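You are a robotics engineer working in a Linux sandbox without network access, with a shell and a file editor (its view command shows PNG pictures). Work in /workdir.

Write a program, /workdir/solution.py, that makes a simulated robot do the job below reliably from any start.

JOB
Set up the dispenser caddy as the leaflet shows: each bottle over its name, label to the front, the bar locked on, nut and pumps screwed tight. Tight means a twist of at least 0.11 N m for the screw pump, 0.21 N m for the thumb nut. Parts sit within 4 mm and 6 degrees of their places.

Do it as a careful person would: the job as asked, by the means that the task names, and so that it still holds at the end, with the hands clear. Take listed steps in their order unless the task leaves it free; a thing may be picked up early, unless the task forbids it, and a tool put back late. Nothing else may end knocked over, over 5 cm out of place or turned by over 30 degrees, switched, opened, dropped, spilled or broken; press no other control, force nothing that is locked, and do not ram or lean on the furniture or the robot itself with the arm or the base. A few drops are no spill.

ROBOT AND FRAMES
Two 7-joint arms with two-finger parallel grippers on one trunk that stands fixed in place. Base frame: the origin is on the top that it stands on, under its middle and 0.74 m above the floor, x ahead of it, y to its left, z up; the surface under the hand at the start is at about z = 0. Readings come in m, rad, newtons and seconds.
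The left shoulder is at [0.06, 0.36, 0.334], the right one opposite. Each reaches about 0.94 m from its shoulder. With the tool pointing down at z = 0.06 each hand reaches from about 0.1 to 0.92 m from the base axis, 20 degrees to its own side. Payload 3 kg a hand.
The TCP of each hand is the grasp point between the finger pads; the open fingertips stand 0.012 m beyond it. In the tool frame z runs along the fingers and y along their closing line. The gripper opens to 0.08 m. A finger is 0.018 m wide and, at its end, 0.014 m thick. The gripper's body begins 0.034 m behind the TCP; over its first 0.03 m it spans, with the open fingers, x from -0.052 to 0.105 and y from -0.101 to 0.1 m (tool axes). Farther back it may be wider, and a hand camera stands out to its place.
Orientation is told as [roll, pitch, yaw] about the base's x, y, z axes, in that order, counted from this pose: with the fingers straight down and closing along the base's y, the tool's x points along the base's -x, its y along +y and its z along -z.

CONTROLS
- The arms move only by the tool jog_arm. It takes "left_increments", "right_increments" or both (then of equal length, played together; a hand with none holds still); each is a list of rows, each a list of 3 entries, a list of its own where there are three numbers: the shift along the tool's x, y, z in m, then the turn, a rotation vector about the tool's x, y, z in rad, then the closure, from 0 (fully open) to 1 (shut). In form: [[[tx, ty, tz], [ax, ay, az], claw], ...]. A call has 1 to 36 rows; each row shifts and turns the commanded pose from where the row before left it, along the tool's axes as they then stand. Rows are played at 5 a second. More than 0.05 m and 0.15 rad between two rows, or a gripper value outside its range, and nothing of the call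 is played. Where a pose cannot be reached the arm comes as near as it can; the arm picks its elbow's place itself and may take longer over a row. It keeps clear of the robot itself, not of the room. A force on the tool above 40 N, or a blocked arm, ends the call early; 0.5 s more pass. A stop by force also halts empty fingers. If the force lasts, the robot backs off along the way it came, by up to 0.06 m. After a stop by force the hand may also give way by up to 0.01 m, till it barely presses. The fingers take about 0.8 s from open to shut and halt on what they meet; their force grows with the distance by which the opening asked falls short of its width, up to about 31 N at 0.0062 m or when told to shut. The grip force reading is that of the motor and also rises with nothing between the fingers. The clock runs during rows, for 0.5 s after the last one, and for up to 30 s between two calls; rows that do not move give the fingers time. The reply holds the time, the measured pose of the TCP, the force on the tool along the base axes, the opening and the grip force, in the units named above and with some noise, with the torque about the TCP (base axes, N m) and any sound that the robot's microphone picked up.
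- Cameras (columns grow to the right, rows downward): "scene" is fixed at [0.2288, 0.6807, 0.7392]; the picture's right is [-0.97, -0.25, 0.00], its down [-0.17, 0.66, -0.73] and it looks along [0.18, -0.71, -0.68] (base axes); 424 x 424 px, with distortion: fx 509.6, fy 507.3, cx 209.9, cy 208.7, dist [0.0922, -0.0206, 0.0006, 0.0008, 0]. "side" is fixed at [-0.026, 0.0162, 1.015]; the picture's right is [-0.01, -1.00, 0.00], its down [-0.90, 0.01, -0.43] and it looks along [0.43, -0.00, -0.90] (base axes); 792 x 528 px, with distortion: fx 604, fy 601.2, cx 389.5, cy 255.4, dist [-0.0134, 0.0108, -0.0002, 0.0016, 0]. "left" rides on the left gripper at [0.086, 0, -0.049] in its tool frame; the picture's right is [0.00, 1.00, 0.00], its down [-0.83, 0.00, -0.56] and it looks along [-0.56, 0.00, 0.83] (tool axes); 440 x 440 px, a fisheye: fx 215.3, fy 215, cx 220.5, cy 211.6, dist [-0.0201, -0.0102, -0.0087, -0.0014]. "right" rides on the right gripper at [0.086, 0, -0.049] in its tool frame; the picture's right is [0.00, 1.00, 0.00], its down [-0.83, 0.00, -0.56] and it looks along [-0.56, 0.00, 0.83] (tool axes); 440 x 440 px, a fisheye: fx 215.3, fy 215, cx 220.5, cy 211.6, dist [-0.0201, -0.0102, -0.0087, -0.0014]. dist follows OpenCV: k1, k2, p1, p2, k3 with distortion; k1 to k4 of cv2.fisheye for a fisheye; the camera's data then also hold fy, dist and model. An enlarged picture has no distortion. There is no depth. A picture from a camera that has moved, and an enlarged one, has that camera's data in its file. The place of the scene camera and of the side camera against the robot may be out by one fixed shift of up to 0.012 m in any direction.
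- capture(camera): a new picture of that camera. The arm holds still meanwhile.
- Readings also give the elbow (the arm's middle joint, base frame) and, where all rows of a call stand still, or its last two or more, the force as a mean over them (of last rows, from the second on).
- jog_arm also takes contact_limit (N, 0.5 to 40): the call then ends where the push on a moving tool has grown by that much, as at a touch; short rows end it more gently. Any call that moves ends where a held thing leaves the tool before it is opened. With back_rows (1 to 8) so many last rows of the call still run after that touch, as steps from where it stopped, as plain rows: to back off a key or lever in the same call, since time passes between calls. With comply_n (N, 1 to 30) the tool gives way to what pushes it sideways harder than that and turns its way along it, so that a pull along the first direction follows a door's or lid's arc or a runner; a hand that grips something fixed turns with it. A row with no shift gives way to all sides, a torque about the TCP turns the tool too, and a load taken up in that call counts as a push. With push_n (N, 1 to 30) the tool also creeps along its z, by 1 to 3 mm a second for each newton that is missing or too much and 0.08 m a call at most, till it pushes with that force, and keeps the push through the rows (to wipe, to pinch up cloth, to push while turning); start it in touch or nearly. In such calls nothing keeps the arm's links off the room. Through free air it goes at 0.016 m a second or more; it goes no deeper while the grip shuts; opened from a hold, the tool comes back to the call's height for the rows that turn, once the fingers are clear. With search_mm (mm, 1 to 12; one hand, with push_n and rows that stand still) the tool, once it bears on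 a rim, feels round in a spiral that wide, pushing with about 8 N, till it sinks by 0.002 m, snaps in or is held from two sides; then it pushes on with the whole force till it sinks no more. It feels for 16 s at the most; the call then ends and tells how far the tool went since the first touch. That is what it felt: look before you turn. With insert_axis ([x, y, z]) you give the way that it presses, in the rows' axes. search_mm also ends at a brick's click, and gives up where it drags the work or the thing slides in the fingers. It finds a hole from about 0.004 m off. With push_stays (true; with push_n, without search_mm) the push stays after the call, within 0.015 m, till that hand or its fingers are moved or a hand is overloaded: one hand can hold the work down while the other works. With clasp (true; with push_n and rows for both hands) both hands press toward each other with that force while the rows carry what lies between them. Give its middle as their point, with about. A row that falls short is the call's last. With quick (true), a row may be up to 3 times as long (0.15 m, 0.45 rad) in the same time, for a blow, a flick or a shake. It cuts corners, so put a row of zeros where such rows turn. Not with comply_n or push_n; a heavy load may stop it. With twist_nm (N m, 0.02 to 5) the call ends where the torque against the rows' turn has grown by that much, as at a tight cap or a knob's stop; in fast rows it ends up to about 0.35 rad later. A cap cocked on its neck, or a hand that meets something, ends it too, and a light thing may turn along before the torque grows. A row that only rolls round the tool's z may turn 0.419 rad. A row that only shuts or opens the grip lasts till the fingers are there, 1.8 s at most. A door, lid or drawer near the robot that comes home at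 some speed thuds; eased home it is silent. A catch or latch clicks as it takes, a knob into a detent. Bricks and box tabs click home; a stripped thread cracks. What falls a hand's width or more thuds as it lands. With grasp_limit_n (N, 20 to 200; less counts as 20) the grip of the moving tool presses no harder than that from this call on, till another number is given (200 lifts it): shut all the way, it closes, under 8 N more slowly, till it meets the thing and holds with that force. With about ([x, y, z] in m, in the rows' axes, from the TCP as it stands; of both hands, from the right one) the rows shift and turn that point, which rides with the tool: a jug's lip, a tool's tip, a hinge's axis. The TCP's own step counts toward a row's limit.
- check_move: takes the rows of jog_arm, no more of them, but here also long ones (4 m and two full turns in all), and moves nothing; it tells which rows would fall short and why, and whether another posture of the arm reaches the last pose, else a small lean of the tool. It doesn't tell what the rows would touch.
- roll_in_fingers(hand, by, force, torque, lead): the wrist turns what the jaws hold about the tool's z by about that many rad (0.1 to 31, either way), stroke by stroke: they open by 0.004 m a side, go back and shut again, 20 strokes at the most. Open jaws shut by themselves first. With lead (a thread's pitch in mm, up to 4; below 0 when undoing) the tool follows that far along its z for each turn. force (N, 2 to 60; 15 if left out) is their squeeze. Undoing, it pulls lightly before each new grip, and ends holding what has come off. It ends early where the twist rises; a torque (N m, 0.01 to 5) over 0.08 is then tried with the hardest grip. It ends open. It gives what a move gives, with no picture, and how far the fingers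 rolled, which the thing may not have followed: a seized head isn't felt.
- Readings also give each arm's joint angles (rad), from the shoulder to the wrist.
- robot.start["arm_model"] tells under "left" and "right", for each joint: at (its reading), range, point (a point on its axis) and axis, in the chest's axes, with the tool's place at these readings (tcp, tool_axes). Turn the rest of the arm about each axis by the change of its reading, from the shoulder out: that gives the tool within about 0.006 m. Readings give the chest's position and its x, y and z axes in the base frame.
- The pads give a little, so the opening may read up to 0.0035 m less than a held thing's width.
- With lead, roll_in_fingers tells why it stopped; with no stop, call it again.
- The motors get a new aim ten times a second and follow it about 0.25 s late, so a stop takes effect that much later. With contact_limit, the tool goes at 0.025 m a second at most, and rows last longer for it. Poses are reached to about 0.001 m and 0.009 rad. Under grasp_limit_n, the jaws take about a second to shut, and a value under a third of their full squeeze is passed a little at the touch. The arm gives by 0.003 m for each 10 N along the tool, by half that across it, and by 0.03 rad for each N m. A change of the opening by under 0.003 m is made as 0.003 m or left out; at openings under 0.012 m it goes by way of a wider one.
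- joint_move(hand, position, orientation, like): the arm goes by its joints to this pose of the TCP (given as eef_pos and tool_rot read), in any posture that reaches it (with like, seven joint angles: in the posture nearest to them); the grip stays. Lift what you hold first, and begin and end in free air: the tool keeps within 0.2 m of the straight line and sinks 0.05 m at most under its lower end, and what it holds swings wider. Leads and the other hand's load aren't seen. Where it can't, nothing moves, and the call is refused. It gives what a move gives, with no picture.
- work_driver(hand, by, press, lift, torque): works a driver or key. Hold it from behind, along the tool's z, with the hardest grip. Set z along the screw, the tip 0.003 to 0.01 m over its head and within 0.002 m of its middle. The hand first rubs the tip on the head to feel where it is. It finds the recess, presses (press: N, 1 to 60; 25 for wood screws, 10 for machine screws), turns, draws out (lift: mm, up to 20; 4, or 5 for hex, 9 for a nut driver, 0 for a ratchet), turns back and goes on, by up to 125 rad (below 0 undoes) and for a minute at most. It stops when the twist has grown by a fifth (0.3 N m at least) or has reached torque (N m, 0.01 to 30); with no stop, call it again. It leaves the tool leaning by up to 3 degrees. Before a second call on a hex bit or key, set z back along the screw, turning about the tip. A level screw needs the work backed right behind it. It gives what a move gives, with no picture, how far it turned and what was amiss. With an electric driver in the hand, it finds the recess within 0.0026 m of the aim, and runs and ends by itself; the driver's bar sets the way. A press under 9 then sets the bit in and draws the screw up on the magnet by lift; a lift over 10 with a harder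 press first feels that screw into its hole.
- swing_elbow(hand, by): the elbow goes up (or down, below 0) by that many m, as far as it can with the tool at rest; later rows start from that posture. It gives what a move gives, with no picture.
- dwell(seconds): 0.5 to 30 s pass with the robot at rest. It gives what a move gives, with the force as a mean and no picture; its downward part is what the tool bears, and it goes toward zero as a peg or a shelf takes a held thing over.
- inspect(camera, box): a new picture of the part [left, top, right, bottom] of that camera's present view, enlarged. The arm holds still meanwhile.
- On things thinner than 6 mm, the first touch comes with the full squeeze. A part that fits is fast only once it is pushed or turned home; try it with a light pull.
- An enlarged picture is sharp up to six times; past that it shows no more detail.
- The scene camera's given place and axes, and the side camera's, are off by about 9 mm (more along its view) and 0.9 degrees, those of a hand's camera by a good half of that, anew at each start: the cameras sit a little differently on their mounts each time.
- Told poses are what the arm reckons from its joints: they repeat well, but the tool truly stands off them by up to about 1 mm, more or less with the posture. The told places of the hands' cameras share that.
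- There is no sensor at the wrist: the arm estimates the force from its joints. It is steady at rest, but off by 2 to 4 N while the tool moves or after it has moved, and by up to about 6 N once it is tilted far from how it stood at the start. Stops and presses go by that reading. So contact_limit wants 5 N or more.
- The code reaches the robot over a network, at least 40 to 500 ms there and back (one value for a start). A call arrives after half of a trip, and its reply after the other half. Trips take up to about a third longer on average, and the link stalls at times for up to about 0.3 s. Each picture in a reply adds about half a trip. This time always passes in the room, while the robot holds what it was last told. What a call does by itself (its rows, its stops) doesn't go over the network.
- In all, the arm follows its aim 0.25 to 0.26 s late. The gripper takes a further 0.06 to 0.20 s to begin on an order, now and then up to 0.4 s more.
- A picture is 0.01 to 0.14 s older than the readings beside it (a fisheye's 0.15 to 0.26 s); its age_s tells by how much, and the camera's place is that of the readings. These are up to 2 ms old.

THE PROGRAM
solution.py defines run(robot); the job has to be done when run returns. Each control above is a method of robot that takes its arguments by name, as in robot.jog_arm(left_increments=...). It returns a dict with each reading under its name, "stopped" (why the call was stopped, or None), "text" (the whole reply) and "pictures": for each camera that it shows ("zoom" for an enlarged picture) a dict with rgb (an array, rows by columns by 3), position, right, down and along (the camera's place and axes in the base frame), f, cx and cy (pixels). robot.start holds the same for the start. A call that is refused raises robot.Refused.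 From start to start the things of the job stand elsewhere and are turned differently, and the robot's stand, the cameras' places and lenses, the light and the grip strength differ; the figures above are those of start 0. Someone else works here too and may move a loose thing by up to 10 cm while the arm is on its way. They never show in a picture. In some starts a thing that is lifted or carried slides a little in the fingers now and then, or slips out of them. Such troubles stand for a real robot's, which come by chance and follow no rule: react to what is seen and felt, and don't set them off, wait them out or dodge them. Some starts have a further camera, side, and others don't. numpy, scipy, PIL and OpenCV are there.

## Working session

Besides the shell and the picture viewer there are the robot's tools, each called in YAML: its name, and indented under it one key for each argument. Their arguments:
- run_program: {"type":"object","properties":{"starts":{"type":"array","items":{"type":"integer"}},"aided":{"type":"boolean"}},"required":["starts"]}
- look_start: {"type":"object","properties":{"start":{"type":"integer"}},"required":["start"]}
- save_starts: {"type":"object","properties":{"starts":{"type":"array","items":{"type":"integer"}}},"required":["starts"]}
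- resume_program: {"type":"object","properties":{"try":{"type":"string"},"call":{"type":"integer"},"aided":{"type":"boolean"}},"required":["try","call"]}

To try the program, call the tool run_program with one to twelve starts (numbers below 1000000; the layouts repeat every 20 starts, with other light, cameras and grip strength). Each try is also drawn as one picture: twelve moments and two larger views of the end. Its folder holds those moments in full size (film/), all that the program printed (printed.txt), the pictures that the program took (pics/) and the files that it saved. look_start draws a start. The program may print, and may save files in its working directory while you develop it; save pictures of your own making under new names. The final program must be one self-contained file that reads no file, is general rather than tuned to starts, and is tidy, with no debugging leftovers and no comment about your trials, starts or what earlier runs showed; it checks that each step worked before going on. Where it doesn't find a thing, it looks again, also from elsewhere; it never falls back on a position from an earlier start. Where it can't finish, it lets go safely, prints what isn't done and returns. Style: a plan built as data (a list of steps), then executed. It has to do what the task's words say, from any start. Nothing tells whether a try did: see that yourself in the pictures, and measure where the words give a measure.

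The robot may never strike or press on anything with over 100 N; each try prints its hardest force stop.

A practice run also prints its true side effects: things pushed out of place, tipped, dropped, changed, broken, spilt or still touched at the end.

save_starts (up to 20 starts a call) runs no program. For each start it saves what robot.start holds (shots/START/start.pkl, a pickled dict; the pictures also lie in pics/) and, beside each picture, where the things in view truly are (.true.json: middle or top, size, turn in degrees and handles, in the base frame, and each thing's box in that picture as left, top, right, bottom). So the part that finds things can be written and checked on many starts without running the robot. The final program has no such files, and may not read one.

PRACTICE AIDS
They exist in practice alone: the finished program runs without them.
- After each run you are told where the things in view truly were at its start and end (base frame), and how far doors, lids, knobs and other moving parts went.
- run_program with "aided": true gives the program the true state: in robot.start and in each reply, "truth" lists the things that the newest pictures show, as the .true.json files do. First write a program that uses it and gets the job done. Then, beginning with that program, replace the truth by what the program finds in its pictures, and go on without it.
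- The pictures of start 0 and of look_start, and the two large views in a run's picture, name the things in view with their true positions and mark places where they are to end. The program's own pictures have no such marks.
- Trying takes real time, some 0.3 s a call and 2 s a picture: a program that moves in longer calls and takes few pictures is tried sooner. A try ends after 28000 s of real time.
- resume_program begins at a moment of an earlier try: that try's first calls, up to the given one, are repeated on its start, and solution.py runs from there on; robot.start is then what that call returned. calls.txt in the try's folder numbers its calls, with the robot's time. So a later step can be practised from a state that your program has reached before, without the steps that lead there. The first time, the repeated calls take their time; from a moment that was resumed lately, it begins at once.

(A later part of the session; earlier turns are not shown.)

```bash
cd /workdir && cat src/g_job.py
```

```text
# ----------------------------------------------------------------- the job

SURVEY = [('left', 0.42), ('left', 0.13), ('right', -0.38), ('right', -0.12)]
NOOKS = [(0.15, 0.15), (0.15, -0.15), (0.5, -0.4), (0.5, 0.45), (0.15, 0.6), (0.2, -0.52)]
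NUDGES = [0 * Z] + [radius * compass(angle + 150 * radius) for radius in (0.0018, 0.0035) for angle in angles(6)]
SLIDES = [(0.001, 0.008, 0.04), (0.003, 0.08, 0.12), (0.007, 0.25, 0.12)]    # shift, pitch and roll in the fingers
LAGS = np.arange(-0.15, 1.1, 0.15)     # how far a pump may stay behind the fingers that turn it
NUT_TORQUE = 0.28
COLLAR_TURN = 12.6


class Job:
    def __init__(self, robot):
        self.rig = Rig(robot)
        self.arms, self.busy = list(self.rig.arms.values()), None
        self.leaflet, self.rest = Item(leaflet_shape(), name='leaflet', twins=[spin(HALF * Z)]), Thing(rest_shape())
        self.caddy = Item(caddy_shape(), name='caddy', twins=[spin(HALF * Z)])
        self.stand = Item(stand_shape(), name='pump stand')
        self.bottles = {name: make_bottle(name, colour) for name, colour in zip(POCKETS, ('brown', 'green', 'white'))}
        self.bar, self.nut, self.pumps = make_bar(), make_nut(), [make_pump() for _ in POCKETS]
        self.items = [self.leaflet, self.caddy, self.stand, *self.bottles.values(), self.bar, *self.pumps, self.nut]
        self.scene = Scene(robot_body() + self.items + [self.rest])
        for name, x in POCKETS.items():
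            self.bottles[name].goals = [Place(frame((x, 0, POCKET_FLOOR)), self.caddy, (0.13, 0.026))]
        self.bar.goals = [Place(frame((BAR_MIDDLE, 0, POST_TOP)), self.caddy, (0.05, 0.032), aside=0.06)]
        self.nut.goals = [Place(standing((POST, 0, NUT_LOOSE), yaw), self.caddy, (0.04, 0.016), 0.0025,
                                thread=NUT_LOOSE - BAR_TOP) for yaw in angles(4)]
        self.necks = {name: Place(standing((x, 0, COLLAR_LOOSE), 0.04), self.caddy, (TUBE + 0.03, 0.018), 0.0025,
                                  thread=COLLAR_LOOSE - COLLAR_TIGHT) for name, x in POCKETS.items()}
        self.holes = [Place(standing((x, 0, STAND_TOP), yaw), self.stand, (TUBE + 0.025, TUBE + 0.008), 0.04)
                      for x in STAND_HOLES for yaw in angles(12)]
        self.fitted = {}    # the parts that are in their places for good, with their poses on the caddy
        self.threads = {}   # for each pump on a neck: the yaw at which it was set on, and how far it is turned in

    def fit_in(self, part, offset):
        """From now on a part is one with the caddy."""
        self.caddy.shape, self.fitted[part] = self.caddy.shape.joined(part.shape, offset), offset
        for group in (self.items, self.scene.members, self.pumps):
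            if part in group:
                group.remove(part)

    # moving about

    def travel(self, arm, goal):
        """Move a hand: directly, or else by way of its parking place."""
        room = Room(self.scene.without(arm.held))
        for stops in ([goal], [PARKING[arm.side], goal]):
            routes = [arm.route(a, b, room, arm.opening, arm.load) for a, b in zip([arm.pose] + stops, stops)]
            if all(routes):
                for route in routes:
                    arm.travel(route)
                return
        raise Trouble(f'there is no clear way for the {arm.side} arm')

    def park(self, arm):
        if separation(arm.pose, PARKING[arm.side])[0] > 0.02:
            self.travel(arm, PARKING[arm.side])

    def use(self, arm):
        """Clear the way for one arm."""
        self.busy = arm
        self.park(arm.other)

    # looking

    def seats(self, item):
        """The poses that a part has in the places made for it, with their play."""
        if item in self.pumps and self.stand.pose is not None:
            yield [hole.pose for hole in self.holes], RESTING
        if self.caddy.pose is None:
            return
        if item in self.pumps:
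            yield [neck.pose @ standing(-0.002 * Z, yaw) for neck in self.necks.values() for yaw in angles(8)], THREADED
        elif item is self.nut:
            yield [self.caddy.pose @ frame((POST, 0, z)) for z in (NUT_LOOSE, BAR_TOP)], THREADED
        elif item.goals:
            yield [item.goals[0].pose], SEATED

    def find(self, item, views, former):
        hints, known = list(self.seats(item)), [] if former is None else [former]
        if known:
            near = [([pose for pose in poses if separation(pose, former)[0] < 0.012], play) for poses, play in hints]
            hints = near + [(known, RESTING)] + hints
        fit = locate(item, hints, views, self.scene.without(item))
        if fit.fair or fit.good:
            item.pose = min((fit.pose @ turn for turn in item.same),
                            key=lambda pose: 9 * tilt_of(pose) + sum(separation(pose, old)[1] for old in known))
            if item is self.bar and abs(item.pose[2, 3] - REST_TOP) < 0.004:
                self.rest.pose = item.pose @ frame((0.005, 0, -REST_TOP))

    def confirm(self, item, views, slack):
        """Whether views bear out an item's pose, or at least don't speak against it; it follows them beyond a slack."""
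        evidence = evidence_on(item, views, self.scene)
        fit = evidence.follow(item.pose, [0.3 * RESTING, RESTING])
        if fit.present and item.drift(fit.pose) > slack:
            item.pose = fit.pose
        return fit.present or evidence.rate(item.pose).support > -0.1

    def take_stock(self, views, items, slack, anew=None):
        """Check some items against views, and look anew for those that are not where they were."""
        doubtful = {item: item.pose for item in items
                    if item is anew or item.pose is None or not self.confirm(item, views, slack)}
        for item in doubtful:
            item.pose = None
        for item, former in doubtful.items():
            self.find(item, views, former)

    def overview(self):
        views = []
        for side, y in SURVEY:
            arm = self.rig.arms[side]
            self.use(arm)
            self.travel(arm, frame((0.4, y, 0.36), rotation(0.5 * Y) @ DOWN))
            arm.open()
            views.append(arm.look())
        return views

    def look_round(self, item, views, arms):
        """A close view of an item from a side that the views so far leave out."""
        points, outward = marks_on(item)
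        others, room = self.scene.without(item).things, Room(self.scene)

        @lru_cache(None)
        def sight(eye):
            clear = unhidden(np.array(eye), points, others)
            return clear, clear & (np.sum(unit(eye - points) * outward, 1) > 0.37)

        fresh = ~np.any([sight(tuple(view.eye))[1] for view in views] + [np.zeros(len(points), bool)], 0)
        options = [(cost + arm.strain(pose) + (2 if views else 0.4) * (arm is not self.busy) - 2 * sight(eye)[0].mean()
                    - 8 * (sight(eye)[1] & fresh).mean() + sum(np.linalg.norm(eye - v.eye) < 0.1 for v in views), arm, pose)
                   for cost, eye, pose in viewpoints(item.middle) for arm in arms if not arm.held]
        for cost, arm, pose in sorted(options, key=lambda option: option[0]):
            if cost < np.inf and pose[2, 3] > 0.16 and room.clearance(arm, [pose], FULL_OPENING) > 0.025:
                self.use(arm)
                route = arm.route(arm.pose, pose, room, FULL_OPENING)
                if route and arm.reaches(pose):
                    arm.travel(route)
                    arm.open()
                    return arm.look(item.corners)
        raise Trouble(f'there is no way to look at the {item.name}')

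    def views_of(self, item, count, arms):
        views = []
        for _ in range(count):
            views.append(self.look_round(item, views, arms))
        return views

    def search(self, item):
        """Look for a missing item behind other things and in the corners of the table."""
        hides = [thing.middle for thing in (self.caddy, self.stand) if thing.pose is not None]
        for spot in hides + [np.r_[nook, 0.03] for nook in NOOKS]:
            nook = Item(Shape([box(0.1, 0.1, 0.03)]), frame(spot), 'table')
            self.find(item, self.views_of(nook, 2, self.arms), None)
            if item.pose is not None:
                return
        raise Trouble(f'the {item.name} is nowhere to be seen')

    def examine(self, item):
        """Place an item and its neighbours from close by, and find the label of a bottle."""
        if item.pose is None:
            self.search(item)
        views = []
        for _ in range(6):
            views.append(self.look_round(item, views, self.arms))
            if len(views) > 1:
                centre = item.middle
                near = [other for other in self.items if other.pose is None
                        or other.shape.distance(apply(inverse(other.pose), [centre])) < 0.1]
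                self.take_stock(views, near, 0.001, item)
                if item.pose is None or self.caddy.pose is None:
                    raise Trouble(f'the {item.name} or the caddy is not where it was')
                if np.linalg.norm(item.middle - centre) > 0.025:
                    views = []
                elif item.sides != 4 or read_label(item, views, self.scene.without(item)) or len(views) > 3:
                    return
        raise Trouble(f'the {item.name} cannot be made out')

    def refit(self, item, view, plays, slack=0.0, leeway=0.012):
        """Bring an item's pose up to date with one more view."""
        fit = evidence_on(item, [view], self.scene).follow(item.pose, plays)
        if not fit.present or np.linalg.norm(fit.pose[:3, 3] - item.pose[:3, 3]) > leeway:
            raise Trouble(f'the {item.name} is not where it was')
        if item.drift(fit.pose) > slack:
            item.pose = fit.pose

    def watch(self, part, view):
        """Bring the caddy and a screw part on it up to date with one more view; returns the part's pose on it."""
        offset = inverse(self.caddy.pose) @ part.pose
        self.refit(self.caddy, view, [0.3 * RESTING, RESTING])
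        part.pose = self.caddy.pose @ standing(np.r_[part.goals[0].offset[:2, 3], offset[2, 3]], heading(offset[:3, 0]))
        evidence, play = evidence_on(part, [view], self.scene), THREADED * (1, 1, 0.6, 1, 1, 0.4)
        if not part.shape.turned:
            lag = max(LAGS, key=lambda lag: evidence.sharpen(part.pose @ spin(lag * Z), play).outline - 0.02 * abs(lag))
            part.pose = part.pose @ spin(lag * Z)
        self.refit(part, view, [play, THREADED * (1.5, 1.5, 1, 1, 1, 0.4)])
        part.pose = part.goals[0].threaded(part.pose)
        return inverse(self.caddy.pose) @ part.pose

    # taking and putting

    def places_for(self, part):
        """A part's goals; then where it can be put down to be gripped afresh: first upright, then lying."""
        yield part.goals
        room = Room(self.scene.without(part))
        spots = [standing(spot, yaw) for spot in free_spots(room) for yaw in angles(8)]
        upright = [Place(spot) for spot in spots]
        if part in self.pumps:
            upright = [hole for hole in self.holes if self.stand.pose is not None
                       and room.gap(Thing(part.shape, shifted(hole.pose, 0.005 * Z))) > -0.001]
        elif part is self.bar and self.rest.pose is not None:
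            upright += [Place(self.rest.pose @ standing(REST_TOP * Z, yaw)) for yaw in angles(2)]
        final = [(arm.strain(goal.pose @ grasp), arm, grasp, goal) for goal in part.goals for arm in self.arms
                 for (_, grasp), *_ in holds_on(part, goal.pose) if grasp[2, 2] < -0.8]
        final = [(cost + cramp(hand_fits(arm, goal.pose @ grasp, part.opening(grasp), room)), arm, grasp)
                 for cost, arm, grasp, goal in sorted(final, key=lambda option: option[0])[:40]]
        yield rated_places(part, upright, final, room)
        flat = [Place(spot @ rest @ same) for spot in spots for rest in part.rests for same in part.same
                if abs(rest[2, 2]) < 0.5]
        slanted = [(0, arm, frame(part.spots[0], rotation(side * Z) @ rotation(lean * Y) @ DOWN))
                   for arm in self.arms for side in angles(part.sides) for lean in (-TURN / 8, TURN / 8)]
        yield rated_places(part, flat, slanted, room)

    def plan_pick(self, part):
        """Arm, grasp and way out for taking a part so that it can go to the best kind of place."""
        room, rest = Room(self.scene), Room(self.scene.without(part))
        holds, ways = holds_on(part, part.pose), list(itertools.islice(ways_out(part, rest), 5))
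        starts = [(arm.strain(hand) + 0.2 * (arm is not self.busy) + 2 * part.tried(arm, hand), arm, i)
                  for arm in self.arms for i, hand in enumerate(part.pose @ group[0][1] for group in holds)]

        @lru_cache(None)
        def leaving(arm, i, k):
            grasp = holds[i][k][1]
            hand = part.pose @ grasp
            cost = cramp(hand_fits(arm, hand, part.opening(grasp), room))
            for way in ways if cost < np.inf and arm.posture(hand) is not None else ():
                poses = along_path([shifted(hand, offset) for offset in [0 * Z] + way], 0.012, 1)
                if rest.clearance(arm, poses, part.width(grasp)) > SNUG:
                    return cost, way
            return np.inf, None

        @lru_cache(None)
        def in_reach(arm, i, k):
            grasp = holds[i][k][1]
            return arm.route(PARKING[arm.side], backed(part.pose @ grasp), room, part.opening(grasp)) is not None

        def variants(cost, arm, i, place):
            for k, (extra, grasp) in enumerate(holds[i]):
                tight, way = leaving(arm, i, k)
                if way:
                    tight += cramp(hand_fits(arm, place.pose @ grasp, part.opening(grasp), rest))
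                    yield cost + extra + tight, arm, i, k, way, place
                    if tight == 0:
                        return

        for places in self.places_for(part):
            options = [(cost + arm.strain(place.pose @ holds[i][0][1]) + place.cost, arm, i, place)
                       for cost, arm, i in starts if cost < np.inf for place in places]
            options = (option for option in cheapest_first(options, variants) if in_reach(*option[1:4]))
            for _, arm, i, k, way, place in itertools.islice(options, 40):
                grasp = holds[i][k][1]
                lifted = shifted(part.pose @ grasp, way[-1])
                if way_to_place(arm, part, grasp, lifted, place, rest):
                    self.use(arm)
                    if arm.reaches(part.pose @ grasp, lifted, place.pose @ grasp):
                        return arm, grasp, way
        raise Trouble(f'there is no way to take the {part.name} and put it down')

    def approach(self, arm, part, grasp):
        """Go to where the hand stands ready to take a part; returns its view from there."""
        arm.grip(part.opening(grasp))
        self.travel(arm, backed(part.pose @ grasp))
        return arm.look(part.corners)

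    def take_aim(self, arm, place, anchor_in_view, slack=0.0):
        """See how the held part sits in the fingers and where its place is."""
        part, plays = arm.held, []
        view = arm.look(np.vstack([part.corners, apply(place.pose, part.spots[:1])]))
        for shift, pitch, roll in SLIDES:
            plays.append(freedom((shift, min(shift, 0.0015), shift), (0.007, pitch, 0.007), arm.pose[:3, :3]))
            if part.sides > 4 and part.width(arm.grasp) == part.girth:
                plays[-1][3:, 5] = roll * part.pose[:3, 2]
        self.refit(part, view, plays, slack, 0.04)
        arm.grasp = inverse(part.pose) @ arm.pose
        if place.anchor and anchor_in_view:
            self.refit(place.anchor, view, [0.3 * RESTING, RESTING], slack)

    def set_down(self, arm, place):
        """Lower the held part from the entrance of a place until it sits there; returns whether it does."""
        part, room = arm.held, Room(self.scene.without(arm.held))

        def hand(offset):
            return shifted(place.pose, offset) @ arm.grasp

        for stage, height in enumerate(place.stops[1:] + place.stops[-1:]):
            self.take_aim(arm, place, stage == 0 or not place.aside)
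            if hand_fits(arm, hand(0 * Z), part.opening(arm.grasp), room) < SNUG / 2:
                return False
            level = hand((part.pose[2, 3] - place.pose[2, 3]) * Z)
            arm.go([level, level, hand(height * Z)], SLOW, contact_limit=10)
        for nudge in NUDGES if place.anchor else NUDGES[:1]:
            above = hand(nudge + place.stops[-1] * Z)
            arm.go([above], SLOW)
            arm.trim(above)
            arm.move([hand(nudge - 0.003 * Z)], GENTLE, contact_limit=7)
            if part.pose[2, 3] < place.pose[2, 3] + place.slack:
                return True
            arm.go([shifted(arm.pose, (above[2, 3] - arm.pose[2, 3]) * Z)], SLOW)
            self.take_aim(arm, place, not place.aside, 0.002)
        return False

    def deliver(self, arm):
        """Put the held part into the best kind of place that will have it."""
        part, failed = arm.held, []
        while len(failed) < 3:
            room = Room(self.scene.without(part))
            places = (place for level in self.places_for(part)
                      for place in sorted(level, key=lambda place: arm.strain(place.pose @ arm.grasp) + place.cost)
                      if arm.strain(place.pose @ arm.grasp) < np.inf
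                      and all(separation(place.pose, other.pose)[0] > 0.001 for other in failed))
            routes = ((place, way_to_place(arm, part, arm.grasp, arm.pose, place, room)) for place in places)
            place, route = next(((place, route) for place, route in routes
                                 if route and arm.reaches(place.pose @ arm.grasp)), (None, None))
            if not place:
                break
            arm.travel(route)
            if self.set_down(arm, place):
                return arm.let_go()
            arm.go([shifted(arm.pose, (place.stops[0] + place.pose[2, 3] - part.pose[2, 3]) * Z)], SLOW)
            failed.append(place)
        raise Trouble(f'the {part.name} cannot be put down')

    def bring(self, choose):
        """Move a part until it is seen to sit in one of its goals; returns it."""
        for _ in range(7):
            part = choose()
            self.examine(part)
            if part is not choose():
                continue
            if any(goal.holds(part) for goal in part.goals):
                return part
            arm, grasp, way_out = self.plan_pick(part)
            part.tries.append((arm, part.pose @ grasp))
            self.refit(part, self.approach(arm, part, grasp), [0.3 * RESTING, RESTING])
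            arm.take(part, grasp)
            arm.go([shifted(arm.pose, offset) for offset in way_out], SLOW, contact_limit=14)
            self.deliver(arm)
        raise Trouble(f'the {part.name} does not stay in its place')

    # screwing

    def plan_stroke(self, part, sides, angle):
        """Arm, grasp and sweep for turning a screw part in by up to an angle, from one of some sides with costs."""
        room = Room(self.scene.without(part))
        part.pose = part.goals[0].threaded(part.pose)
        for sweep in (angle, 0.7 * angle, 0.4 * angle):
            options = []
            for arm, (side, cost) in itertools.product(self.arms, sides.items()):
                grasp = frame(part.spots[0], rotation(side * Z) @ DOWN)
                poses = [part.pose @ grasp @ spin(share * sweep * Z) for share in np.linspace(0, 1, 12)]
                options.append((cost + max(map(arm.strain, poses)) + 0.5 * (arm is not self.busy), arm, grasp, poses))
            for cost, arm, grasp, poses in sorted(options, key=lambda option: option[0]):
                if cost < np.inf and room.clearance(arm, poses, part.opening(grasp)) > SNUG:
                    self.use(arm)
                    route = arm.route(arm.pose, backed(poses[0]), Room(self.scene), part.opening(grasp))
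                    if route and arm.reaches(poses[0], poses[-1]):
                        return arm, grasp, sweep
        raise Trouble(f'there is no room to turn the {part.name}')

    def pump_for(self, name):
        """The pump on a bottle, or else the handiest of those that are on none."""
        def order(pump):
            if pump.pose is None:
                return 1, 9
            on = [other for other, neck in self.necks.items() if separation(neck.pose, pump.pose)[0] < 0.015]
            if on:
                return 0 if name in on else 2, 0
            return 1, round(tilt_of(pump.pose)) + 0.01 * self.pumps.index(pump)
        pump = min(self.pumps, key=order)
        pump.goals = [self.necks[name]]
        return pump

    # the steps

    def get_bearings(self):
        for arm in self.arms:
            arm.go([shifted(arm.pose, max(0.43 - arm.pose[2, 3], 0) * Z)])
        views = self.overview()
        self.scene.find_sides(views)
        self.take_stock(views, [self.leaflet, self.caddy, self.stand, *self.bottles.values()], 0)
        if self.caddy.pose is None or self.leaflet.pose is None:
            raise Trouble('the caddy or the leaflet is not in sight')
        self.scene.back = max(thing.corners[:, 0].max() for thing in (self.caddy, self.leaflet))
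        for arm in self.arms[::-1]:
            close = self.views_of(self.caddy, 5, [arm])
            if calibrate(arm.camera, self.caddy, close, Scene(robot_body() + [self.leaflet])) > 0.002:
                raise Trouble(f'the views of the {arm.side} camera do not agree')
        self.scene.find_sides(views)
        self.take_stock(views, [item for item in self.items if item is not self.caddy], 0)

    def seat(self, part):
        self.fit_in(self.bring(lambda: part), part.goals[0].offset)

    def seat_bottle(self, name):
        self.seat(self.bottles[name])

    def seat_bar(self):
        self.seat(self.bar)

    def screw_nut(self):
        """Turn the nut down until light fingers slip on it; then the hardest grip has to meet the torque twice in a row."""
        nut, stops = self.bring(lambda: self.nut), []
        arm, grasp, sweep = self.plan_stroke(nut, dict.fromkeys(angles(12), 0), 3.0)
        self.watch(nut, self.approach(arm, nut, grasp))
        seat = nut.pose

        def regrip(height, force):
            arm.loosen()
            nut.pose = shifted(seat, (max(height, BAR_TOP) - seat[2, 3]) * Z)
            arm.go([nut.pose @ grasp])
            arm.trim(nut.pose @ grasp)
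            arm.shut_on(nut, grasp, force)

        arm.take(nut, grasp, LIGHTEST)
        for height in np.arange(seat[2, 3], BAR_TOP - 0.002, -sweep * NUT_PITCH / TURN):
            if height < seat[2, 3]:
                regrip(height, LIGHTEST)
            if arm.turn(sweep, NUT_PITCH):
                raise Trouble('the arm was stopped at the nut')
        EXPERIMENT(self, arm, nut, regrip)
        while len(stops) < 5 and stops[-2:] != [True, True]:
            regrip(BAR_TOP, HARDEST)
            stops.append('torque' in (arm.turn(0.25, 0, GENTLE, twist_nm=NUT_TORQUE) or ''))
        arm.let_go()
        if self.watch(nut, arm.look(nut.corners))[2, 3] > BAR_TOP + 0.0025 or not all(stops[-2:]):
            raise Trouble('the nut is not tight on the bar')
        self.fit_in(nut, frame((POST, 0, BAR_TOP)))

    def screw_pump(self, name):
        """Turn a pump in, stroke by stroke, until it is down and stays behind in the fingers."""
        pump, lags = self.bring(lambda: self.pump_for(name)), 0
        yaw = heading((inverse(self.caddy.pose) @ pump.pose)[:3, 0])
        first, turned = self.threads.get(name, (yaw, 0.0))
        turned += wrap(first - yaw - turned)
        for _ in range(14):
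            angle = 0.6 if lags else np.clip(COLLAR_TURN + 0.5 - turned, 0.6, HALF)
            arm, grasp, sweep = self.plan_stroke(pump, {-QUARTER: 0, QUARTER: 0.4}, angle)
            self.threads[name] = first, turned + sweep / 2
            self.watch(pump, self.approach(arm, pump, grasp))
            arm.take(pump, grasp, LIGHTEST)
            if arm.turn(sweep, COLLAR_PITCH):
                raise Trouble('the arm was stopped at the pump')
            arm.let_go()
            offset = self.watch(pump, arm.look(pump.corners))
            lag = wrap(turned + sweep - first + heading(offset[:3, 0]))
            turned, lags = turned + sweep - lag, lags + 1 if lag > 0.25 else 0
            self.threads[name] = first, turned
            if lags + (turned > COLLAR_TURN - 0.3) > 1 and offset[2, 3] < COLLAR_TIGHT + 0.0025:
                return self.fit_in(pump, standing((POCKETS[name], 0, COLLAR_TIGHT), heading(offset[:3, 0])))
        raise Trouble(f'the pump of the {name} does not come tight')

    def check_all(self):
        """See that every part still sits in its place, and take the hands away."""
        views = self.views_of(self.caddy, 2, self.arms)
        self.take_stock(views, [self.caddy], 0)
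        if self.caddy.pose is None:
            raise Trouble('the caddy is not where it was')
        for part, offset in self.fitted.items():
            part.pose = self.caddy.pose @ offset
        apart = replace(self.scene, members=[*self.scene.without(self.caddy).members, *self.fitted,
                                             Thing(caddy_shape(), self.caddy.pose)])
        for part in self.fitted:
            if evidence_on(part, views, apart).rate(part.pose).match < 0.5:
                raise Trouble(f'the {part.name} is not seen in its place')
        for arm in self.arms:
            self.park(arm)

    # after trouble

    def stand_back(self):
        """Take the hands out of what they were doing; they keep a loose part."""
        for arm in self.arms:
            part = arm.held
            if part and not any(goal.holds(part) for goal in part.goals):
                arm.move([shifted(arm.pose, max(0.15 - lowest(part.shape, part.pose), 0) * Z)], SLOW, contact_limit=14)
            elif not part and arm.closure == 1 and arm.opening > 0.003:
                arm.abandon()
            elif arm.pose[2, 3] < 0.16:
                arm.let_go()

    def recover(self):
        """See where everything is now, and put down what is held."""
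        self.stand_back()
        self.take_stock(self.overview(), [item for item in self.items if all(item is not arm.held for arm in self.arms)], 0.004)
        if self.caddy.pose is None:
            self.search(self.caddy)
        self.empty_hands()

    def empty_hands(self):
        for arm in self.arms:
            if arm.held:
                self.use(arm)
                self.deliver(arm)

    def leave(self):
        """End with empty hands that are clear of everything."""
        for action in (self.stand_back, self.empty_hands, *[arm.abandon for arm in self.arms if arm.held],
                       *[partial(self.park, arm) for arm in self.arms]):
            try:
                action()
            except Trouble as trouble:
                print('trouble:', trouble)


@dataclass
class Step:
    """What to do, and for which bottles; among these the order is free."""
    task: str
    action: object
    names: tuple = ((),)


EACH_BOTTLE = [(name,) for name in POCKETS]
PLAN = [
    Step('find the things on the table', Job.get_bearings),
    Step('stand the {} over its name, label to the front', Job.seat_bottle, EACH_BOTTLE),
    Step('lay the bar over the necks and the stud', Job.seat_bar),
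    Step('screw the nut tight', Job.screw_nut),
    Step('screw a pump tight on the {}', Job.screw_pump, EACH_BOTTLE),
    Step('check the finished caddy', Job.check_all),
]
ATTEMPTS = 5


def carry_out(job, step):
    """Do a step, with fresh attempts after trouble; returns the tasks that are left undone."""
    waiting, troubled = list(step.names), False
    for _ in range(ATTEMPTS + 2 * len(waiting)):
        try:
            if troubled and step is not PLAN[0]:
                job.recover()
            step.action(job, *waiting[0])
            print('done:', step.task.format(*waiting.pop(0)))
            troubled = False
        except Trouble as trouble:
            print('trouble:', trouble)
            waiting, troubled = waiting[1:] + waiting[:1], True
        if not waiting:
            break
    return [step.task.format(*names) for names in waiting]


def run(robot):
    job, undone = Job(robot), []
    for step in PLAN:
        undone += [step.task.format(*names) for names in step.names] if undone else carry_out(job, step)
    job.leave()
    for task in undone:
        print('NOT DONE:', task)
```

```bash
cd /workdir && cat src/e_arm.py src/f_plan.py
```

```text
# ------------------------------------------------------------------- arms

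STEADY, SLOW, GENTLE = (0.025, 0.14), (0.005, 0.05), (0.001, 0.02)    # length and angle of a row
FULL_OPENING = 0.08
LIGHTEST, HARDEST = 20, 200     # limits of the grip
STANDOFF = 0.07     # how far from a part the hand stands ready
ROOMY = 0.02        # the gap to be kept while the arm swings
SIDESTEPS = [0 * Z] + [0.06 * compass(angle) for angle in angles(6)]
OVERHANG = 0.08     # how far the arm may go beyond the right side of the table
PARKING = {'left': frame((0.32, 0.56, 0.52), DOWN), 'right': frame((0.36, -0.36, 0.56), DOWN)}
FLANKS = np.array([(0, -0.08, -0.06), (0, 0.08, -0.06)])    # points of a hand that keep away from the other arm's foot
LEVERS = np.array([0.4, 0.4, 0.3, 0.3, 0.1, 0.15, 0.1])     # about how far each joint moves the hand per radian


class Trouble(Exception):
    """Something did not go as it should."""


def backed(pose, distance=STANDOFF):
    return pose @ frame(-distance * Z)


def line_of(points, count=5):
    """Points spread along the lines that join some points."""
    return np.vstack([np.linspace(a, b, count) for a, b in zip(points, points[1:])])


class Room:
    """What a moving arm has to keep clear of: things, walls and the other arm where that is parked."""

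    def __init__(self, scene):
        self.scene = scene
        self.points = np.vstack([apply(thing.pose, thing.shape.skin) for thing in scene.things])
        self.squares = np.sum(self.points ** 2, 1)
        self.complete = all(thing.pose is not None for thing in scene.members if isinstance(thing, Item))

    def around(self, centre, radius):
        return self.points[self.points @ (2 * centre) - self.squares > centre @ centre - radius ** 2]

    def gap(self, thing):
        """How far a thing is from other things and the walls, up to 0.04."""
        shape = thing.shape
        local = apply(inverse(thing.pose), self.around(thing.middle, shape.radius + 0.04))
        near = local[((local < shape.low - 0.04) | (local > shape.high + 0.04)) @ np.ones(3) == 0]
        return min(shape.distance(near).min() if len(near) else 1, 0.04, self.wall_gap(thing.corners))

    def wall_gap(self, points):
        return min(points[:, 1].min() - self.scene.right + OVERHANG, self.scene.back - points[:, 0].max())

    def arm_gap(self, arm, pose):
        wrist, elbow = arm.joints(pose)
        along = elbow - wrist
        offsets = self.around(wrist + 0.35 * along, 0.25) - wrist
        offsets -= np.clip(offsets @ along / (along @ along), 0, 0.7)[:, None] * along
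        apart = np.linalg.norm(arm.skeleton(pose)[:, None] - arm.other.parked_skeleton, axis=2).min()
        nearest = min(np.linalg.norm(offsets, axis=1).min(initial=1), wrist[2], self.wall_gap(np.array([wrist, elbow])))
        flanks = apply(pose, FLANKS) - arm.other.shoulder
        return min(nearest - 0.07, 0.4 * (apart - 0.212), np.hypot(*flanks.T[:2]).min() - 0.185)

    def clearance(self, arm, poses, opening, load=None, hopeless=0.0):
        """The least gap on a way of the hand; a load is a thing with its pose in the tool's frame."""
        least = 0.04
        for pose in poses:
            hand = hand_at(pose, opening)
            least = min(least, self.gap(hand), self.arm_gap(arm, pose), 4 * hand.corners[:, 2].min())
            if load:
                carried = Thing(load.shape, pose @ load.pose)
                least = min(least, self.gap(carried), carried.corners[:, 2].min())
            if least < hopeless:
                break
        return least


class Linkage:
    """The joints of an arm, from the shoulder to the wrist."""

    def __init__(self, model, chest):
        self.points, self.axes = np.add(model['point'], chest), unit(np.array(model['axis']))
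        self.zero, (self.low, self.high) = np.array(model['at']), np.transpose(model['range'])
        self.sense = np.sign(self.axes[0, 2])
        self.tool = frame(np.add(model['tcp'], chest), Rotation.from_matrix(np.transpose(model['tool_axes'])).as_matrix())

    def forward(self, posture):
        """The tool's pose, and a point and the axis of each joint."""
        pose, points, axes = frame(), [], []
        for point, axis, turn in zip(self.points, self.axes, posture - self.zero):
            points.append(apply(pose, point))
            axes.append(pose[:3, :3] @ axis)
            pose = nudged(pose, np.r_[0, 0, 0, turn * axes[-1]], points[-1])
        return pose @ self.tool, np.array(points), np.array(axes)

    def solve(self, pose, posture):
        """The posture near a given one that reaches a pose with the elbow up, or None."""
        upright = np.array([0, 0, 1, 0, 0.16, 0, 0])
        for _ in range(20):
            tool, points, axes = self.forward(posture)
            miss = step_between(tool, pose, tool[:3, 3]) * np.repeat((300, 60), 3)
            jacobian = np.c_[300 * np.cross(axes, tool[:3, 3] - points), 60 * axes]
            step = np.linalg.solve(jacobian @ jacobian.T + np.diag(upright + 0.05), jacobian @ miss - upright * posture)
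            posture = np.clip(posture + step / max(1, 2 * np.abs(step).max()), self.low + 0.06, self.high - 0.06)
            if np.abs(step).max() < 0.01 and np.linalg.norm(miss) < 0.5:
                return posture if abs(posture[2]) < 0.5 else None
        return None


class Rig:
    """The robot with its newest readings."""

    def __init__(self, robot):
        self.robot, self.readings = robot, dict(robot.start)
        self.arms = {side: Arm(self, side) for side in SHOULDERS}

    def call(self, control, **arguments):
        try:
            reply = getattr(self.robot, control)(**arguments)
        except self.robot.Refused as refusal:
            raise Trouble(f'{control} was refused: {refusal}') from refusal
        self.readings.update(reply)
        return reply


class Arm:
    def __init__(self, rig, side):
        self.rig, self.side, self.shoulder, self.camera = rig, side, SHOULDERS[side], Camera()
        self.closure = float(np.clip(1 - self.opening / FULL_OPENING, 0, 1))
        self.linkage = Linkage(rig.readings['arm_model'][side], rig.readings['chest position'])
        self.held = self.grasp = None

    def reading(self, name):
        return np.array(self.rig.readings[f'{self.side}_{name}'], float)

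    @property
    def pose(self):
        return frame(self.reading('eef_pos'), Rotation.from_euler('xyz', self.reading('tool_rot')).as_matrix() @ DOWN)

    @property
    def opening(self):
        return float(self.reading('gripper_width'))

    @property
    def load(self):
        return self.held and Thing(self.held.shape, inverse(self.grasp))

    @property
    def other(self):
        return next(arm for arm in self.rig.arms.values() if arm is not self)

    @cached_property
    def parked_skeleton(self):
        return self.skeleton(PARKING[self.side])

    def twist(self, pose):
        """How far the wrist is turned from the middle of its range."""
        axes = rotation(-heading(pose[:3, 3] - self.shoulder) * Z) @ pose[:3, :3] @ DOWN
        return wrap(self.linkage.sense * heading(rotation(turn_onto(axes[:, 2], Z)) @ axes[:, 0]) - TURN / 8)

    def posture(self, pose):
        guess = [self.linkage.sense * heading(pose[:3, 3] - self.shoulder), 0, 0, 2.2, 0, 1, -self.twist(pose) - TURN / 8]
        return self.linkage.solve(pose, np.array(guess))

    def joints(self, pose, elbow=None):
        """About where the wrist and the elbow are at a pose."""
        axis = pose[:3, 2]
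        flange = pose[:3, 3] - 0.2104 * axis
        outward = compass(heading(flange - self.shoulder)) + 0.3 * Z if elbow is None else flange - elbow
        wrist = flange - 0.088 * unit(outward - (outward @ axis) * axis)
        span, direction = np.linalg.norm(wrist - self.shoulder), unit(wrist - self.shoulder)
        along = (span ** 2 + 0.3266 ** 2 - 0.3928 ** 2) / (2 * span)
        rise = np.sqrt(max(0.3266 ** 2 - along ** 2, 0)) * unit(Z - direction[2] * direction)
        return wrist, self.shoulder + along * direction + rise

    def skeleton(self, pose):
        wrist, elbow = self.joints(pose)
        return line_of([self.shoulder, elbow, wrist, apply(pose, -0.2 * Z), apply(pose, -0.06 * Z)])

    def strain(self, pose):
        """How awkward a pose is for this arm; infinite where it is out of reach."""
        wrist, twist, lean = self.joints(pose)[0], abs(self.twist(pose)), HALF - tilt_of(pose)
        span, apart = (np.linalg.norm(wrist - self.shoulder * (1, sign, 1)) for sign in (1, -1))
        if twist > 2.6 or lean > 1.05 or not 0.18 < span < 0.715:
            return np.inf
        excess = (twist - 1.9) / 0.6, (0.31 - span) / 0.06, (span - 0.6) / 0.08, (0.48 - apart) / 0.12
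        return sum(max(value, 0) ** 2 for value in excess) + 2 * lean ** 2 + 0.5 * span

    def body(self):
        elbow = self.reading('elbow')
        wrist = self.joints(self.pose, elbow)[0]
        return [hand_at(self.pose, self.opening), limb(self.shoulder, elbow, 0.085), limb(elbow, wrist, 0.075)]

    def perch(self, pose, height, room, opening, load):
        """A pose at a height, with room all round, that is a straight line away; or None."""
        needed = min(0.003, room.clearance(self, [pose], opening) - 0.002)
        for aside in SIDESTEPS:
            top = shifted(pose, max(height - pose[2, 3], 0) * Z + aside)
            line = between(pose, top, 0.02, 1)[::-1]
            if (room.clearance(self, [top], opening, load) > ROOMY
                    and room.clearance(self, line, opening, load if aside.any() else None, needed) > needed
                    and all(self.posture(pose) is not None for pose in line[::3])):
                return top
        return None

    def route(self, start, goal, room, opening, load=None):
        """The lowest clear way, or None: straight to a first pose, by the joints to the last but one, and straight on."""
        for height in (0, 0.08, 0.13, 0.17) * room.complete + (0.21, 0.26, 0.31, 0.37, 0.44):
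            last = self.perch(goal, height, room, opening, load)
            first = last is not None and self.perch(start, height, room, opening, load)
            if not np.ndim(first):
                continue
            midway = self.linkage.forward((self.posture(first) + self.posture(last)) / 2)[0]
            outward = 0.08 * compass(heading(midway[:3, 3] - self.shoulder))
            for detour in ([], [shifted(midway, outward)], [shifted(midway, -outward)]):
                postures = [self.posture(pose) for pose in [first, *detour, last]]
                poses = (self.linkage.forward(posture)[0] for a, b in zip(postures, postures[1:])
                         for posture in np.linspace(a, b, int(np.abs(b - a) @ LEVERS / 0.03) + 2))
                if all(map(np.ndim, postures)) and room.clearance(self, poses, opening, load, ROOMY) > ROOMY:
                    return [first, *detour, last, goal]
        return None

    def travel(self, route):
        self.go(route[:1])
        posture = self.posture(route[0])
        if np.abs(self.reading('joint angles') - posture).max() > 0.25:
            self.swing(route[0], posture)
        for stop in route[1:-1]:
            last, posture = posture, self.posture(stop)
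            for halt in np.linspace(last, posture, int(np.abs(posture - last)[:6].max() / 0.7) + 2)[1:-1]:
                self.swing(self.linkage.forward(halt)[0], halt)
            self.swing(stop, posture)
        self.go(route[-1:])

    def swing(self, pose, posture):
        """Go to a pose by the joints or, where the robot will not, by rows along the same way."""
        orientation = Rotation.from_matrix(pose[:3, :3] @ DOWN).as_euler('xyz')
        try:
            stopped = self.rig.call('joint_move', hand=self.side, position=pose[:3, 3].tolist(),
                                    orientation=orientation.tolist(), like=posture.tolist())['stopped']
        except Trouble:
            way = np.linspace(self.reading('joint angles'), posture, 8)[1:-1]
            stopped = self.move([self.linkage.forward(halt)[0] for halt in way] + [pose], STEADY)
        self.follow_load()
        if stopped:
            raise Trouble(f'the {self.side} arm was stopped: {stopped}')

    def rows(self, poses):
        steps = [inverse(a) @ b for a, b in zip([self.pose] + poses, poses)]
        rows = [[step[:3, 3].round(6).tolist(), rotation_vector(step[:3, :3]).round(6).tolist(), self.closure]
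                for step in steps]
        return {f'{self.side}_increments': rows}

    def reaches(self, *poses):
        verdicts = (self.rig.call('check_move', **self.rows([pose]))['text'] for pose in poses)
        return (all(self.posture(pose) is not None for pose in poses)
                and all('every row is in reach' in text or 'another posture' in text for text in verdicts))

    def move(self, path, pace, **limits):
        """Follow a path; returns why the robot stopped on the way, or None."""
        setbacks = 0
        while path:
            poses = along_path([self.pose] + path, *pace)
            now, path = poses[:36], poses[36:]
            stopped = self.rig.call('jog_arm', **self.rows(now), **limits)['stopped']
            self.follow_load()
            if stopped:
                return stopped
            misses = [np.dot(separation(self.pose, pose), (1, 0.15)) for pose in now]
            if misses[-1] > 0.012:
                setbacks, path = setbacks + 1, now[np.argmin(misses):] + path
                if setbacks > 3:
                    raise Trouble(f'the {self.side} arm cannot get there')
        return None

    def go(self, path, pace=STEADY, **limits):
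        if len(path) == 1 and np.dot(separation(self.pose, path[0]), (1, 0.1)) < 0.002:
            return
        stopped = self.move(path, pace, **limits)
        if stopped:
            raise Trouble(f'the {self.side} arm was stopped: {stopped}')

    def trim(self, pose):
        """Take up what the last move has left over."""
        for _ in range(2):
            if np.dot(separation(self.pose, pose), (1, 0.08)) > 0.0006:
                self.go([pose, pose], SLOW)

    def follow_load(self):
        if self.held:
            item, item.pose = self.held, self.pose @ inverse(self.grasp)
            if abs(self.opening - item.width(self.grasp)) > 0.006:
                self.held = item.pose = None
                raise Trouble(f'the {item.name} has slipped')

    def grip(self, opening, force=HARDEST):
        self.closure = float(1 - opening / FULL_OPENING)
        self.rig.call('jog_arm', **self.rows([self.pose]), grasp_limit_n=force)
        self.rig.call('dwell', seconds=0.6)

    def open(self):
        if self.closure and not self.held:
            self.grip(FULL_OPENING)

    def take(self, part, grasp, force=HARDEST):
        """Go in to a part from where the hand stands ready, and shut the fingers on it."""
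        hand = part.pose @ grasp
        if not self.move([backed(hand, STANDOFF - 0.005), backed(hand, 0.01), hand], SLOW, contact_limit=12):
            self.trim(hand)
        if separation(self.pose, hand)[0] > 0.003:
            raise Trouble(f'the fingers met something on their way to the {part.name}')
        self.shut_on(part, grasp, force)

    def shut_on(self, part, grasp, force):
        self.grip(0, force)
        if abs(self.opening - part.width(grasp)) > 0.004:
            raise Trouble(f'the fingers did not close on the {part.name}')
        self.held, self.grasp = part, inverse(part.pose) @ self.pose

    def turn(self, sweep, pitch, pace=STEADY, **limits):
        """Turn what the fingers hold, pressing lightly and following its thread; returns why the robot stopped, or None."""
        start = self.pose @ frame(0.0008 * Z)
        return self.move([start @ standing(angle * pitch / TURN * Z, angle) for angle in np.linspace(0, sweep, 3)], pace, **limits)

    def loosen(self):
        self.held = None
        if self.closure == 1:
            self.grip(min(self.opening + FINGER_ROOM, FULL_OPENING))

    def let_go(self):
        self.loosen()
        self.move([backed(self.pose)], SLOW, contact_limit=12)

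    def abandon(self):
        """Lower what is in the fingers onto whatever is under it, and let go."""
        if self.closure == 1:
            self.held = None
            self.move([shifted(self.pose, -self.pose[2, 3] * Z)], SLOW, contact_limit=7)
            self.let_go()

    def look(self, points=None):
        """A view of the hand's camera, with the part around some points enlarged."""
        self.rig.call('dwell', seconds=0.6)
        self.follow_load()
        picture = self.rig.call('capture', camera=self.side)['pictures'][self.side]
        view = View(picture, self.camera, [thing for arm in self.rig.arms.values() for thing in arm.body()])
        if points is not None:
            pixels = np.clip(view.project(points), 0, view.size)
            half = int(np.clip(np.ptp(pixels, axis=0).max() / 2 + 12, 37, 150))
            centre = np.clip((pixels.min(0) + pixels.max(0)) / 2, half, view.size - half).astype(int)
            zoom = self.rig.call('inspect', camera=self.side, box=np.r_[centre - half, centre + half].tolist())
            view.detail = View(zoom['pictures']['zoom'], self.camera, view.screens)
        return view


# ---------------------------------------------------------- planning moves

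SNUG = 0.0015


@dataclass(eq=False)
class Place:
    """Where a part can be put: a pose on another thing or, with no anchor, on the table."""
    offset: np.ndarray
    anchor: Item = None
    stops: tuple = (0.025,)     # heights above it from which the hand takes aim
    slack: float = 0.003        # how much higher the part may come to rest
    cost: float = 0.0           # how awkward it is to go on from here
    aside: float = 0.0          # how far the hand steps aside at the first stop to see past the part
    thread: float = 0.0         # how far the part is screwed down from here

    @property
    def pose(self):
        return self.anchor.pose @ self.offset if self.anchor else self.offset

    def entrance(self, grasp):
        return shifted(self.pose, self.stops[0] * Z) @ grasp @ frame(self.aside * Y)

    def threaded(self, pose):
        """A screw part's pose, set upright and no lower than its thread goes."""
        return standing(np.r_[pose[:2, 3], max(pose[2, 3], self.pose[2, 3] - self.thread)], heading(pose[:3, 0]))

    def holds(self, part):
        """Whether a part sits here; a screwed part may have any yaw, and may have sunk along its thread."""
        if part.pose is None or self.anchor.pose is None:
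            return False
        step = step_between(self.pose, part.pose, part.pose[:3, 3])
        turn = tilt_of(part.pose) if part.sides > 4 else np.linalg.norm(step[3:])
        return np.hypot(*step[:2]) < 0.004 and -0.0035 - self.thread < step[2] < 0.0035 and turn < 0.1


def hand_fits(arm, pose, opening, room):
    """How much room the hand has on its way in to a pose, or out of it."""
    return room.clearance(arm, [backed(pose, back) for back in (0, 0.012, 0.025, 0.045, STANDOFF)], opening)


def cramp(gap):
    return max(0.008 - gap, 0) / 0.006 if gap > SNUG else np.inf


def holds_on(part, pose):
    """For each direction from which the hand can come at a part: costs and grasps, the hand's poses in its frame."""
    up, holds = pose[2, :3], []
    first = heading(up) if part.sides > 4 and abs(up[2]) < 0.98 else 0.0
    for side, lean in itertools.product(first + angles(part.sides), angles(24)):
        axes = rotation(side * Z) @ rotation(lean * Y) @ DOWN
        holds.append([(0.3 * rank + 40 * back, backed(frame(spot, axes), back))
                      for rank, spot in enumerate(part.spots) for back in (0, 0.0025, 0.005, 0.0095)])
    for side, end in itertools.product(first + angles(24 * bool(part.length)), (QUARTER, -QUARTER)):
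        holds.append([(3, backed(frame(part.length / 2 * Z, rotation(side * Z) @ rotation(end * X)), 0.0163))])
    return [[(cost + 4 * abs(up @ grasp[:3, 1]), grasp) for cost, grasp in group] for group in holds
            if up @ group[0][1][:3, 2] < -0.55 and abs(up @ group[0][1][:3, 1]) < 0.6]


def cheapest_first(options, refine):
    """Refine options, each a cost and more, into variants that cost no less; yields these from the cheapest on."""
    waiting, count = [], itertools.count()
    for option in sorted(options, key=lambda option: option[0]) + [(np.inf,)]:
        while waiting and waiting[0][0] <= option[0]:
            yield heapq.heappop(waiting)[2]
        if option[0] == np.inf:
            return
        for variant in refine(*option):
            if variant[0] < np.inf:
                heapq.heappush(waiting, (variant[0], next(count), variant))


def ways_out(part, room):
    """Lists of offsets along which a part comes free of its neighbours, the plainest first."""
    axis = part.pose[:3, 2]
    ways = [[(0.03 - part.shape.low[2]) * axis]] if axis[2] > 0.95 else []
    ways.append([0.04 * Z])
    for distance, direction in itertools.product((0.02, 0.045, 0.075, 0.11), [axis, -axis, *map(compass, angles(12))]):
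        slide = 0.003 * Z + distance * direction
        if slide[2] > 0:
            ways.append([0.003 * Z, slide, slide + 0.04 * Z])
    allowed = min(room.gap(part), 0) - 0.0015
    for way in ways:
        poses = along_path([shifted(part.pose, offset) for offset in [0 * Z] + way + [way[-1] + 0.1 * Z]], 0.005, 1)
        if all(room.gap(Thing(part.shape, pose)) > allowed for pose in poses):
            yield way


def way_to_place(arm, part, grasp, start, place, room):
    """The hand's route with a part to the entrance of a place, or None where it does not fit."""
    hand, entrance = place.pose @ grasp, place.entrance(grasp)
    gap = room.clearance(arm, between(hand, entrance, 0.015, 1), part.width(grasp))
    if min(gap, hand_fits(arm, hand, part.opening(grasp), room)) > SNUG:
        return arm.route(start, entrance, room, part.width(grasp), Thing(part.shape, inverse(grasp)))
    return None


def free_spots(room):
    """For each arm, the two spots of the table within easy reach that have the most room around them."""
    low = room.points[room.points[:, 2] < 0.2, :2]
    for shoulder in SHOULDERS.values():
        spots = np.array([shoulder * (1, 1, 0) + reach * compass(bearing)
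                          for reach in np.arange(0.3, 0.56, 0.03) for bearing in np.arange(-1.5, 1.55, 0.1)])
        spots = spots[room.scene.on_table(spots, 0.1)]
        merits = np.array([min(np.linalg.norm(low - spot[:2], axis=1).min(), room.wall_gap(spot[None]) - 0.06, 0.16)
                           - 0.05 * np.linalg.norm(spot[:2] - (0.35, 0.7 * shoulder[1])) for spot in spots])
        first = spots[merits.argmax()]
        yield from (first, spots[np.argmax(merits - (np.linalg.norm(spots - first, axis=1) < 0.12))])


def rated_places(part, places, onward, room):
    """The places that have room for a part, each with the cost of the best of some onward holds there."""
    places = [place for place in places if place.anchor or np.isclose(place.pose[2, 3], REST_TOP)
              or room.gap(Thing(part.shape, place.pose)) > 0.03]
    for place in places:
        hands = [(cost, arm, place.pose @ grasp) for cost, arm, grasp in onward if cost < np.inf]
        place.cost = min([cost + arm.strain(hand) for cost, arm, hand in hands
                          if abs(hand[2, 1]) < 0.3 and hand[2, 0] > -0.3] + [30])
    return places


def viewpoints(centre):
    """Cost, eye and the hand's poses that put its camera there with a point in view."""
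    for azimuth, slant, distance in itertools.product(angles(16), (0.5, 0.8), (0.22, 0.3, 0.4)):
        eye = centre + distance * (np.sin(slant) * compass(azimuth) + np.cos(slant) * Z)
        for dip, skew in ((0, 0), (-0.3, 0), (0.3, 0), (0, -0.6), (0, 0.6)):
            axes = rotation((azimuth + HALF + skew) * Z) @ rotation((CAMERA_SLANT - slant + dip) * Y) @ DOWN
            yield 5 * distance + abs(dip) + abs(skew), tuple(eye), frame(eye - axes @ CAMERA, axes)


def marks_on(item):
    """Points of an item that are worth seeing, with the directions that they face."""
    if item.sides == 4:
        return map(np.array, zip(*[(grid[i, j], outward) for grid, outward in label_faces(item)
                                   for i in (0, -1) for j in (0, -1)]))
    outward = np.array([compass(angle) for angle in angles(16)])
    return apply(item.pose, item.spots[0] if item.spots else item.shape.middle) + 0.012 * outward, outward
```

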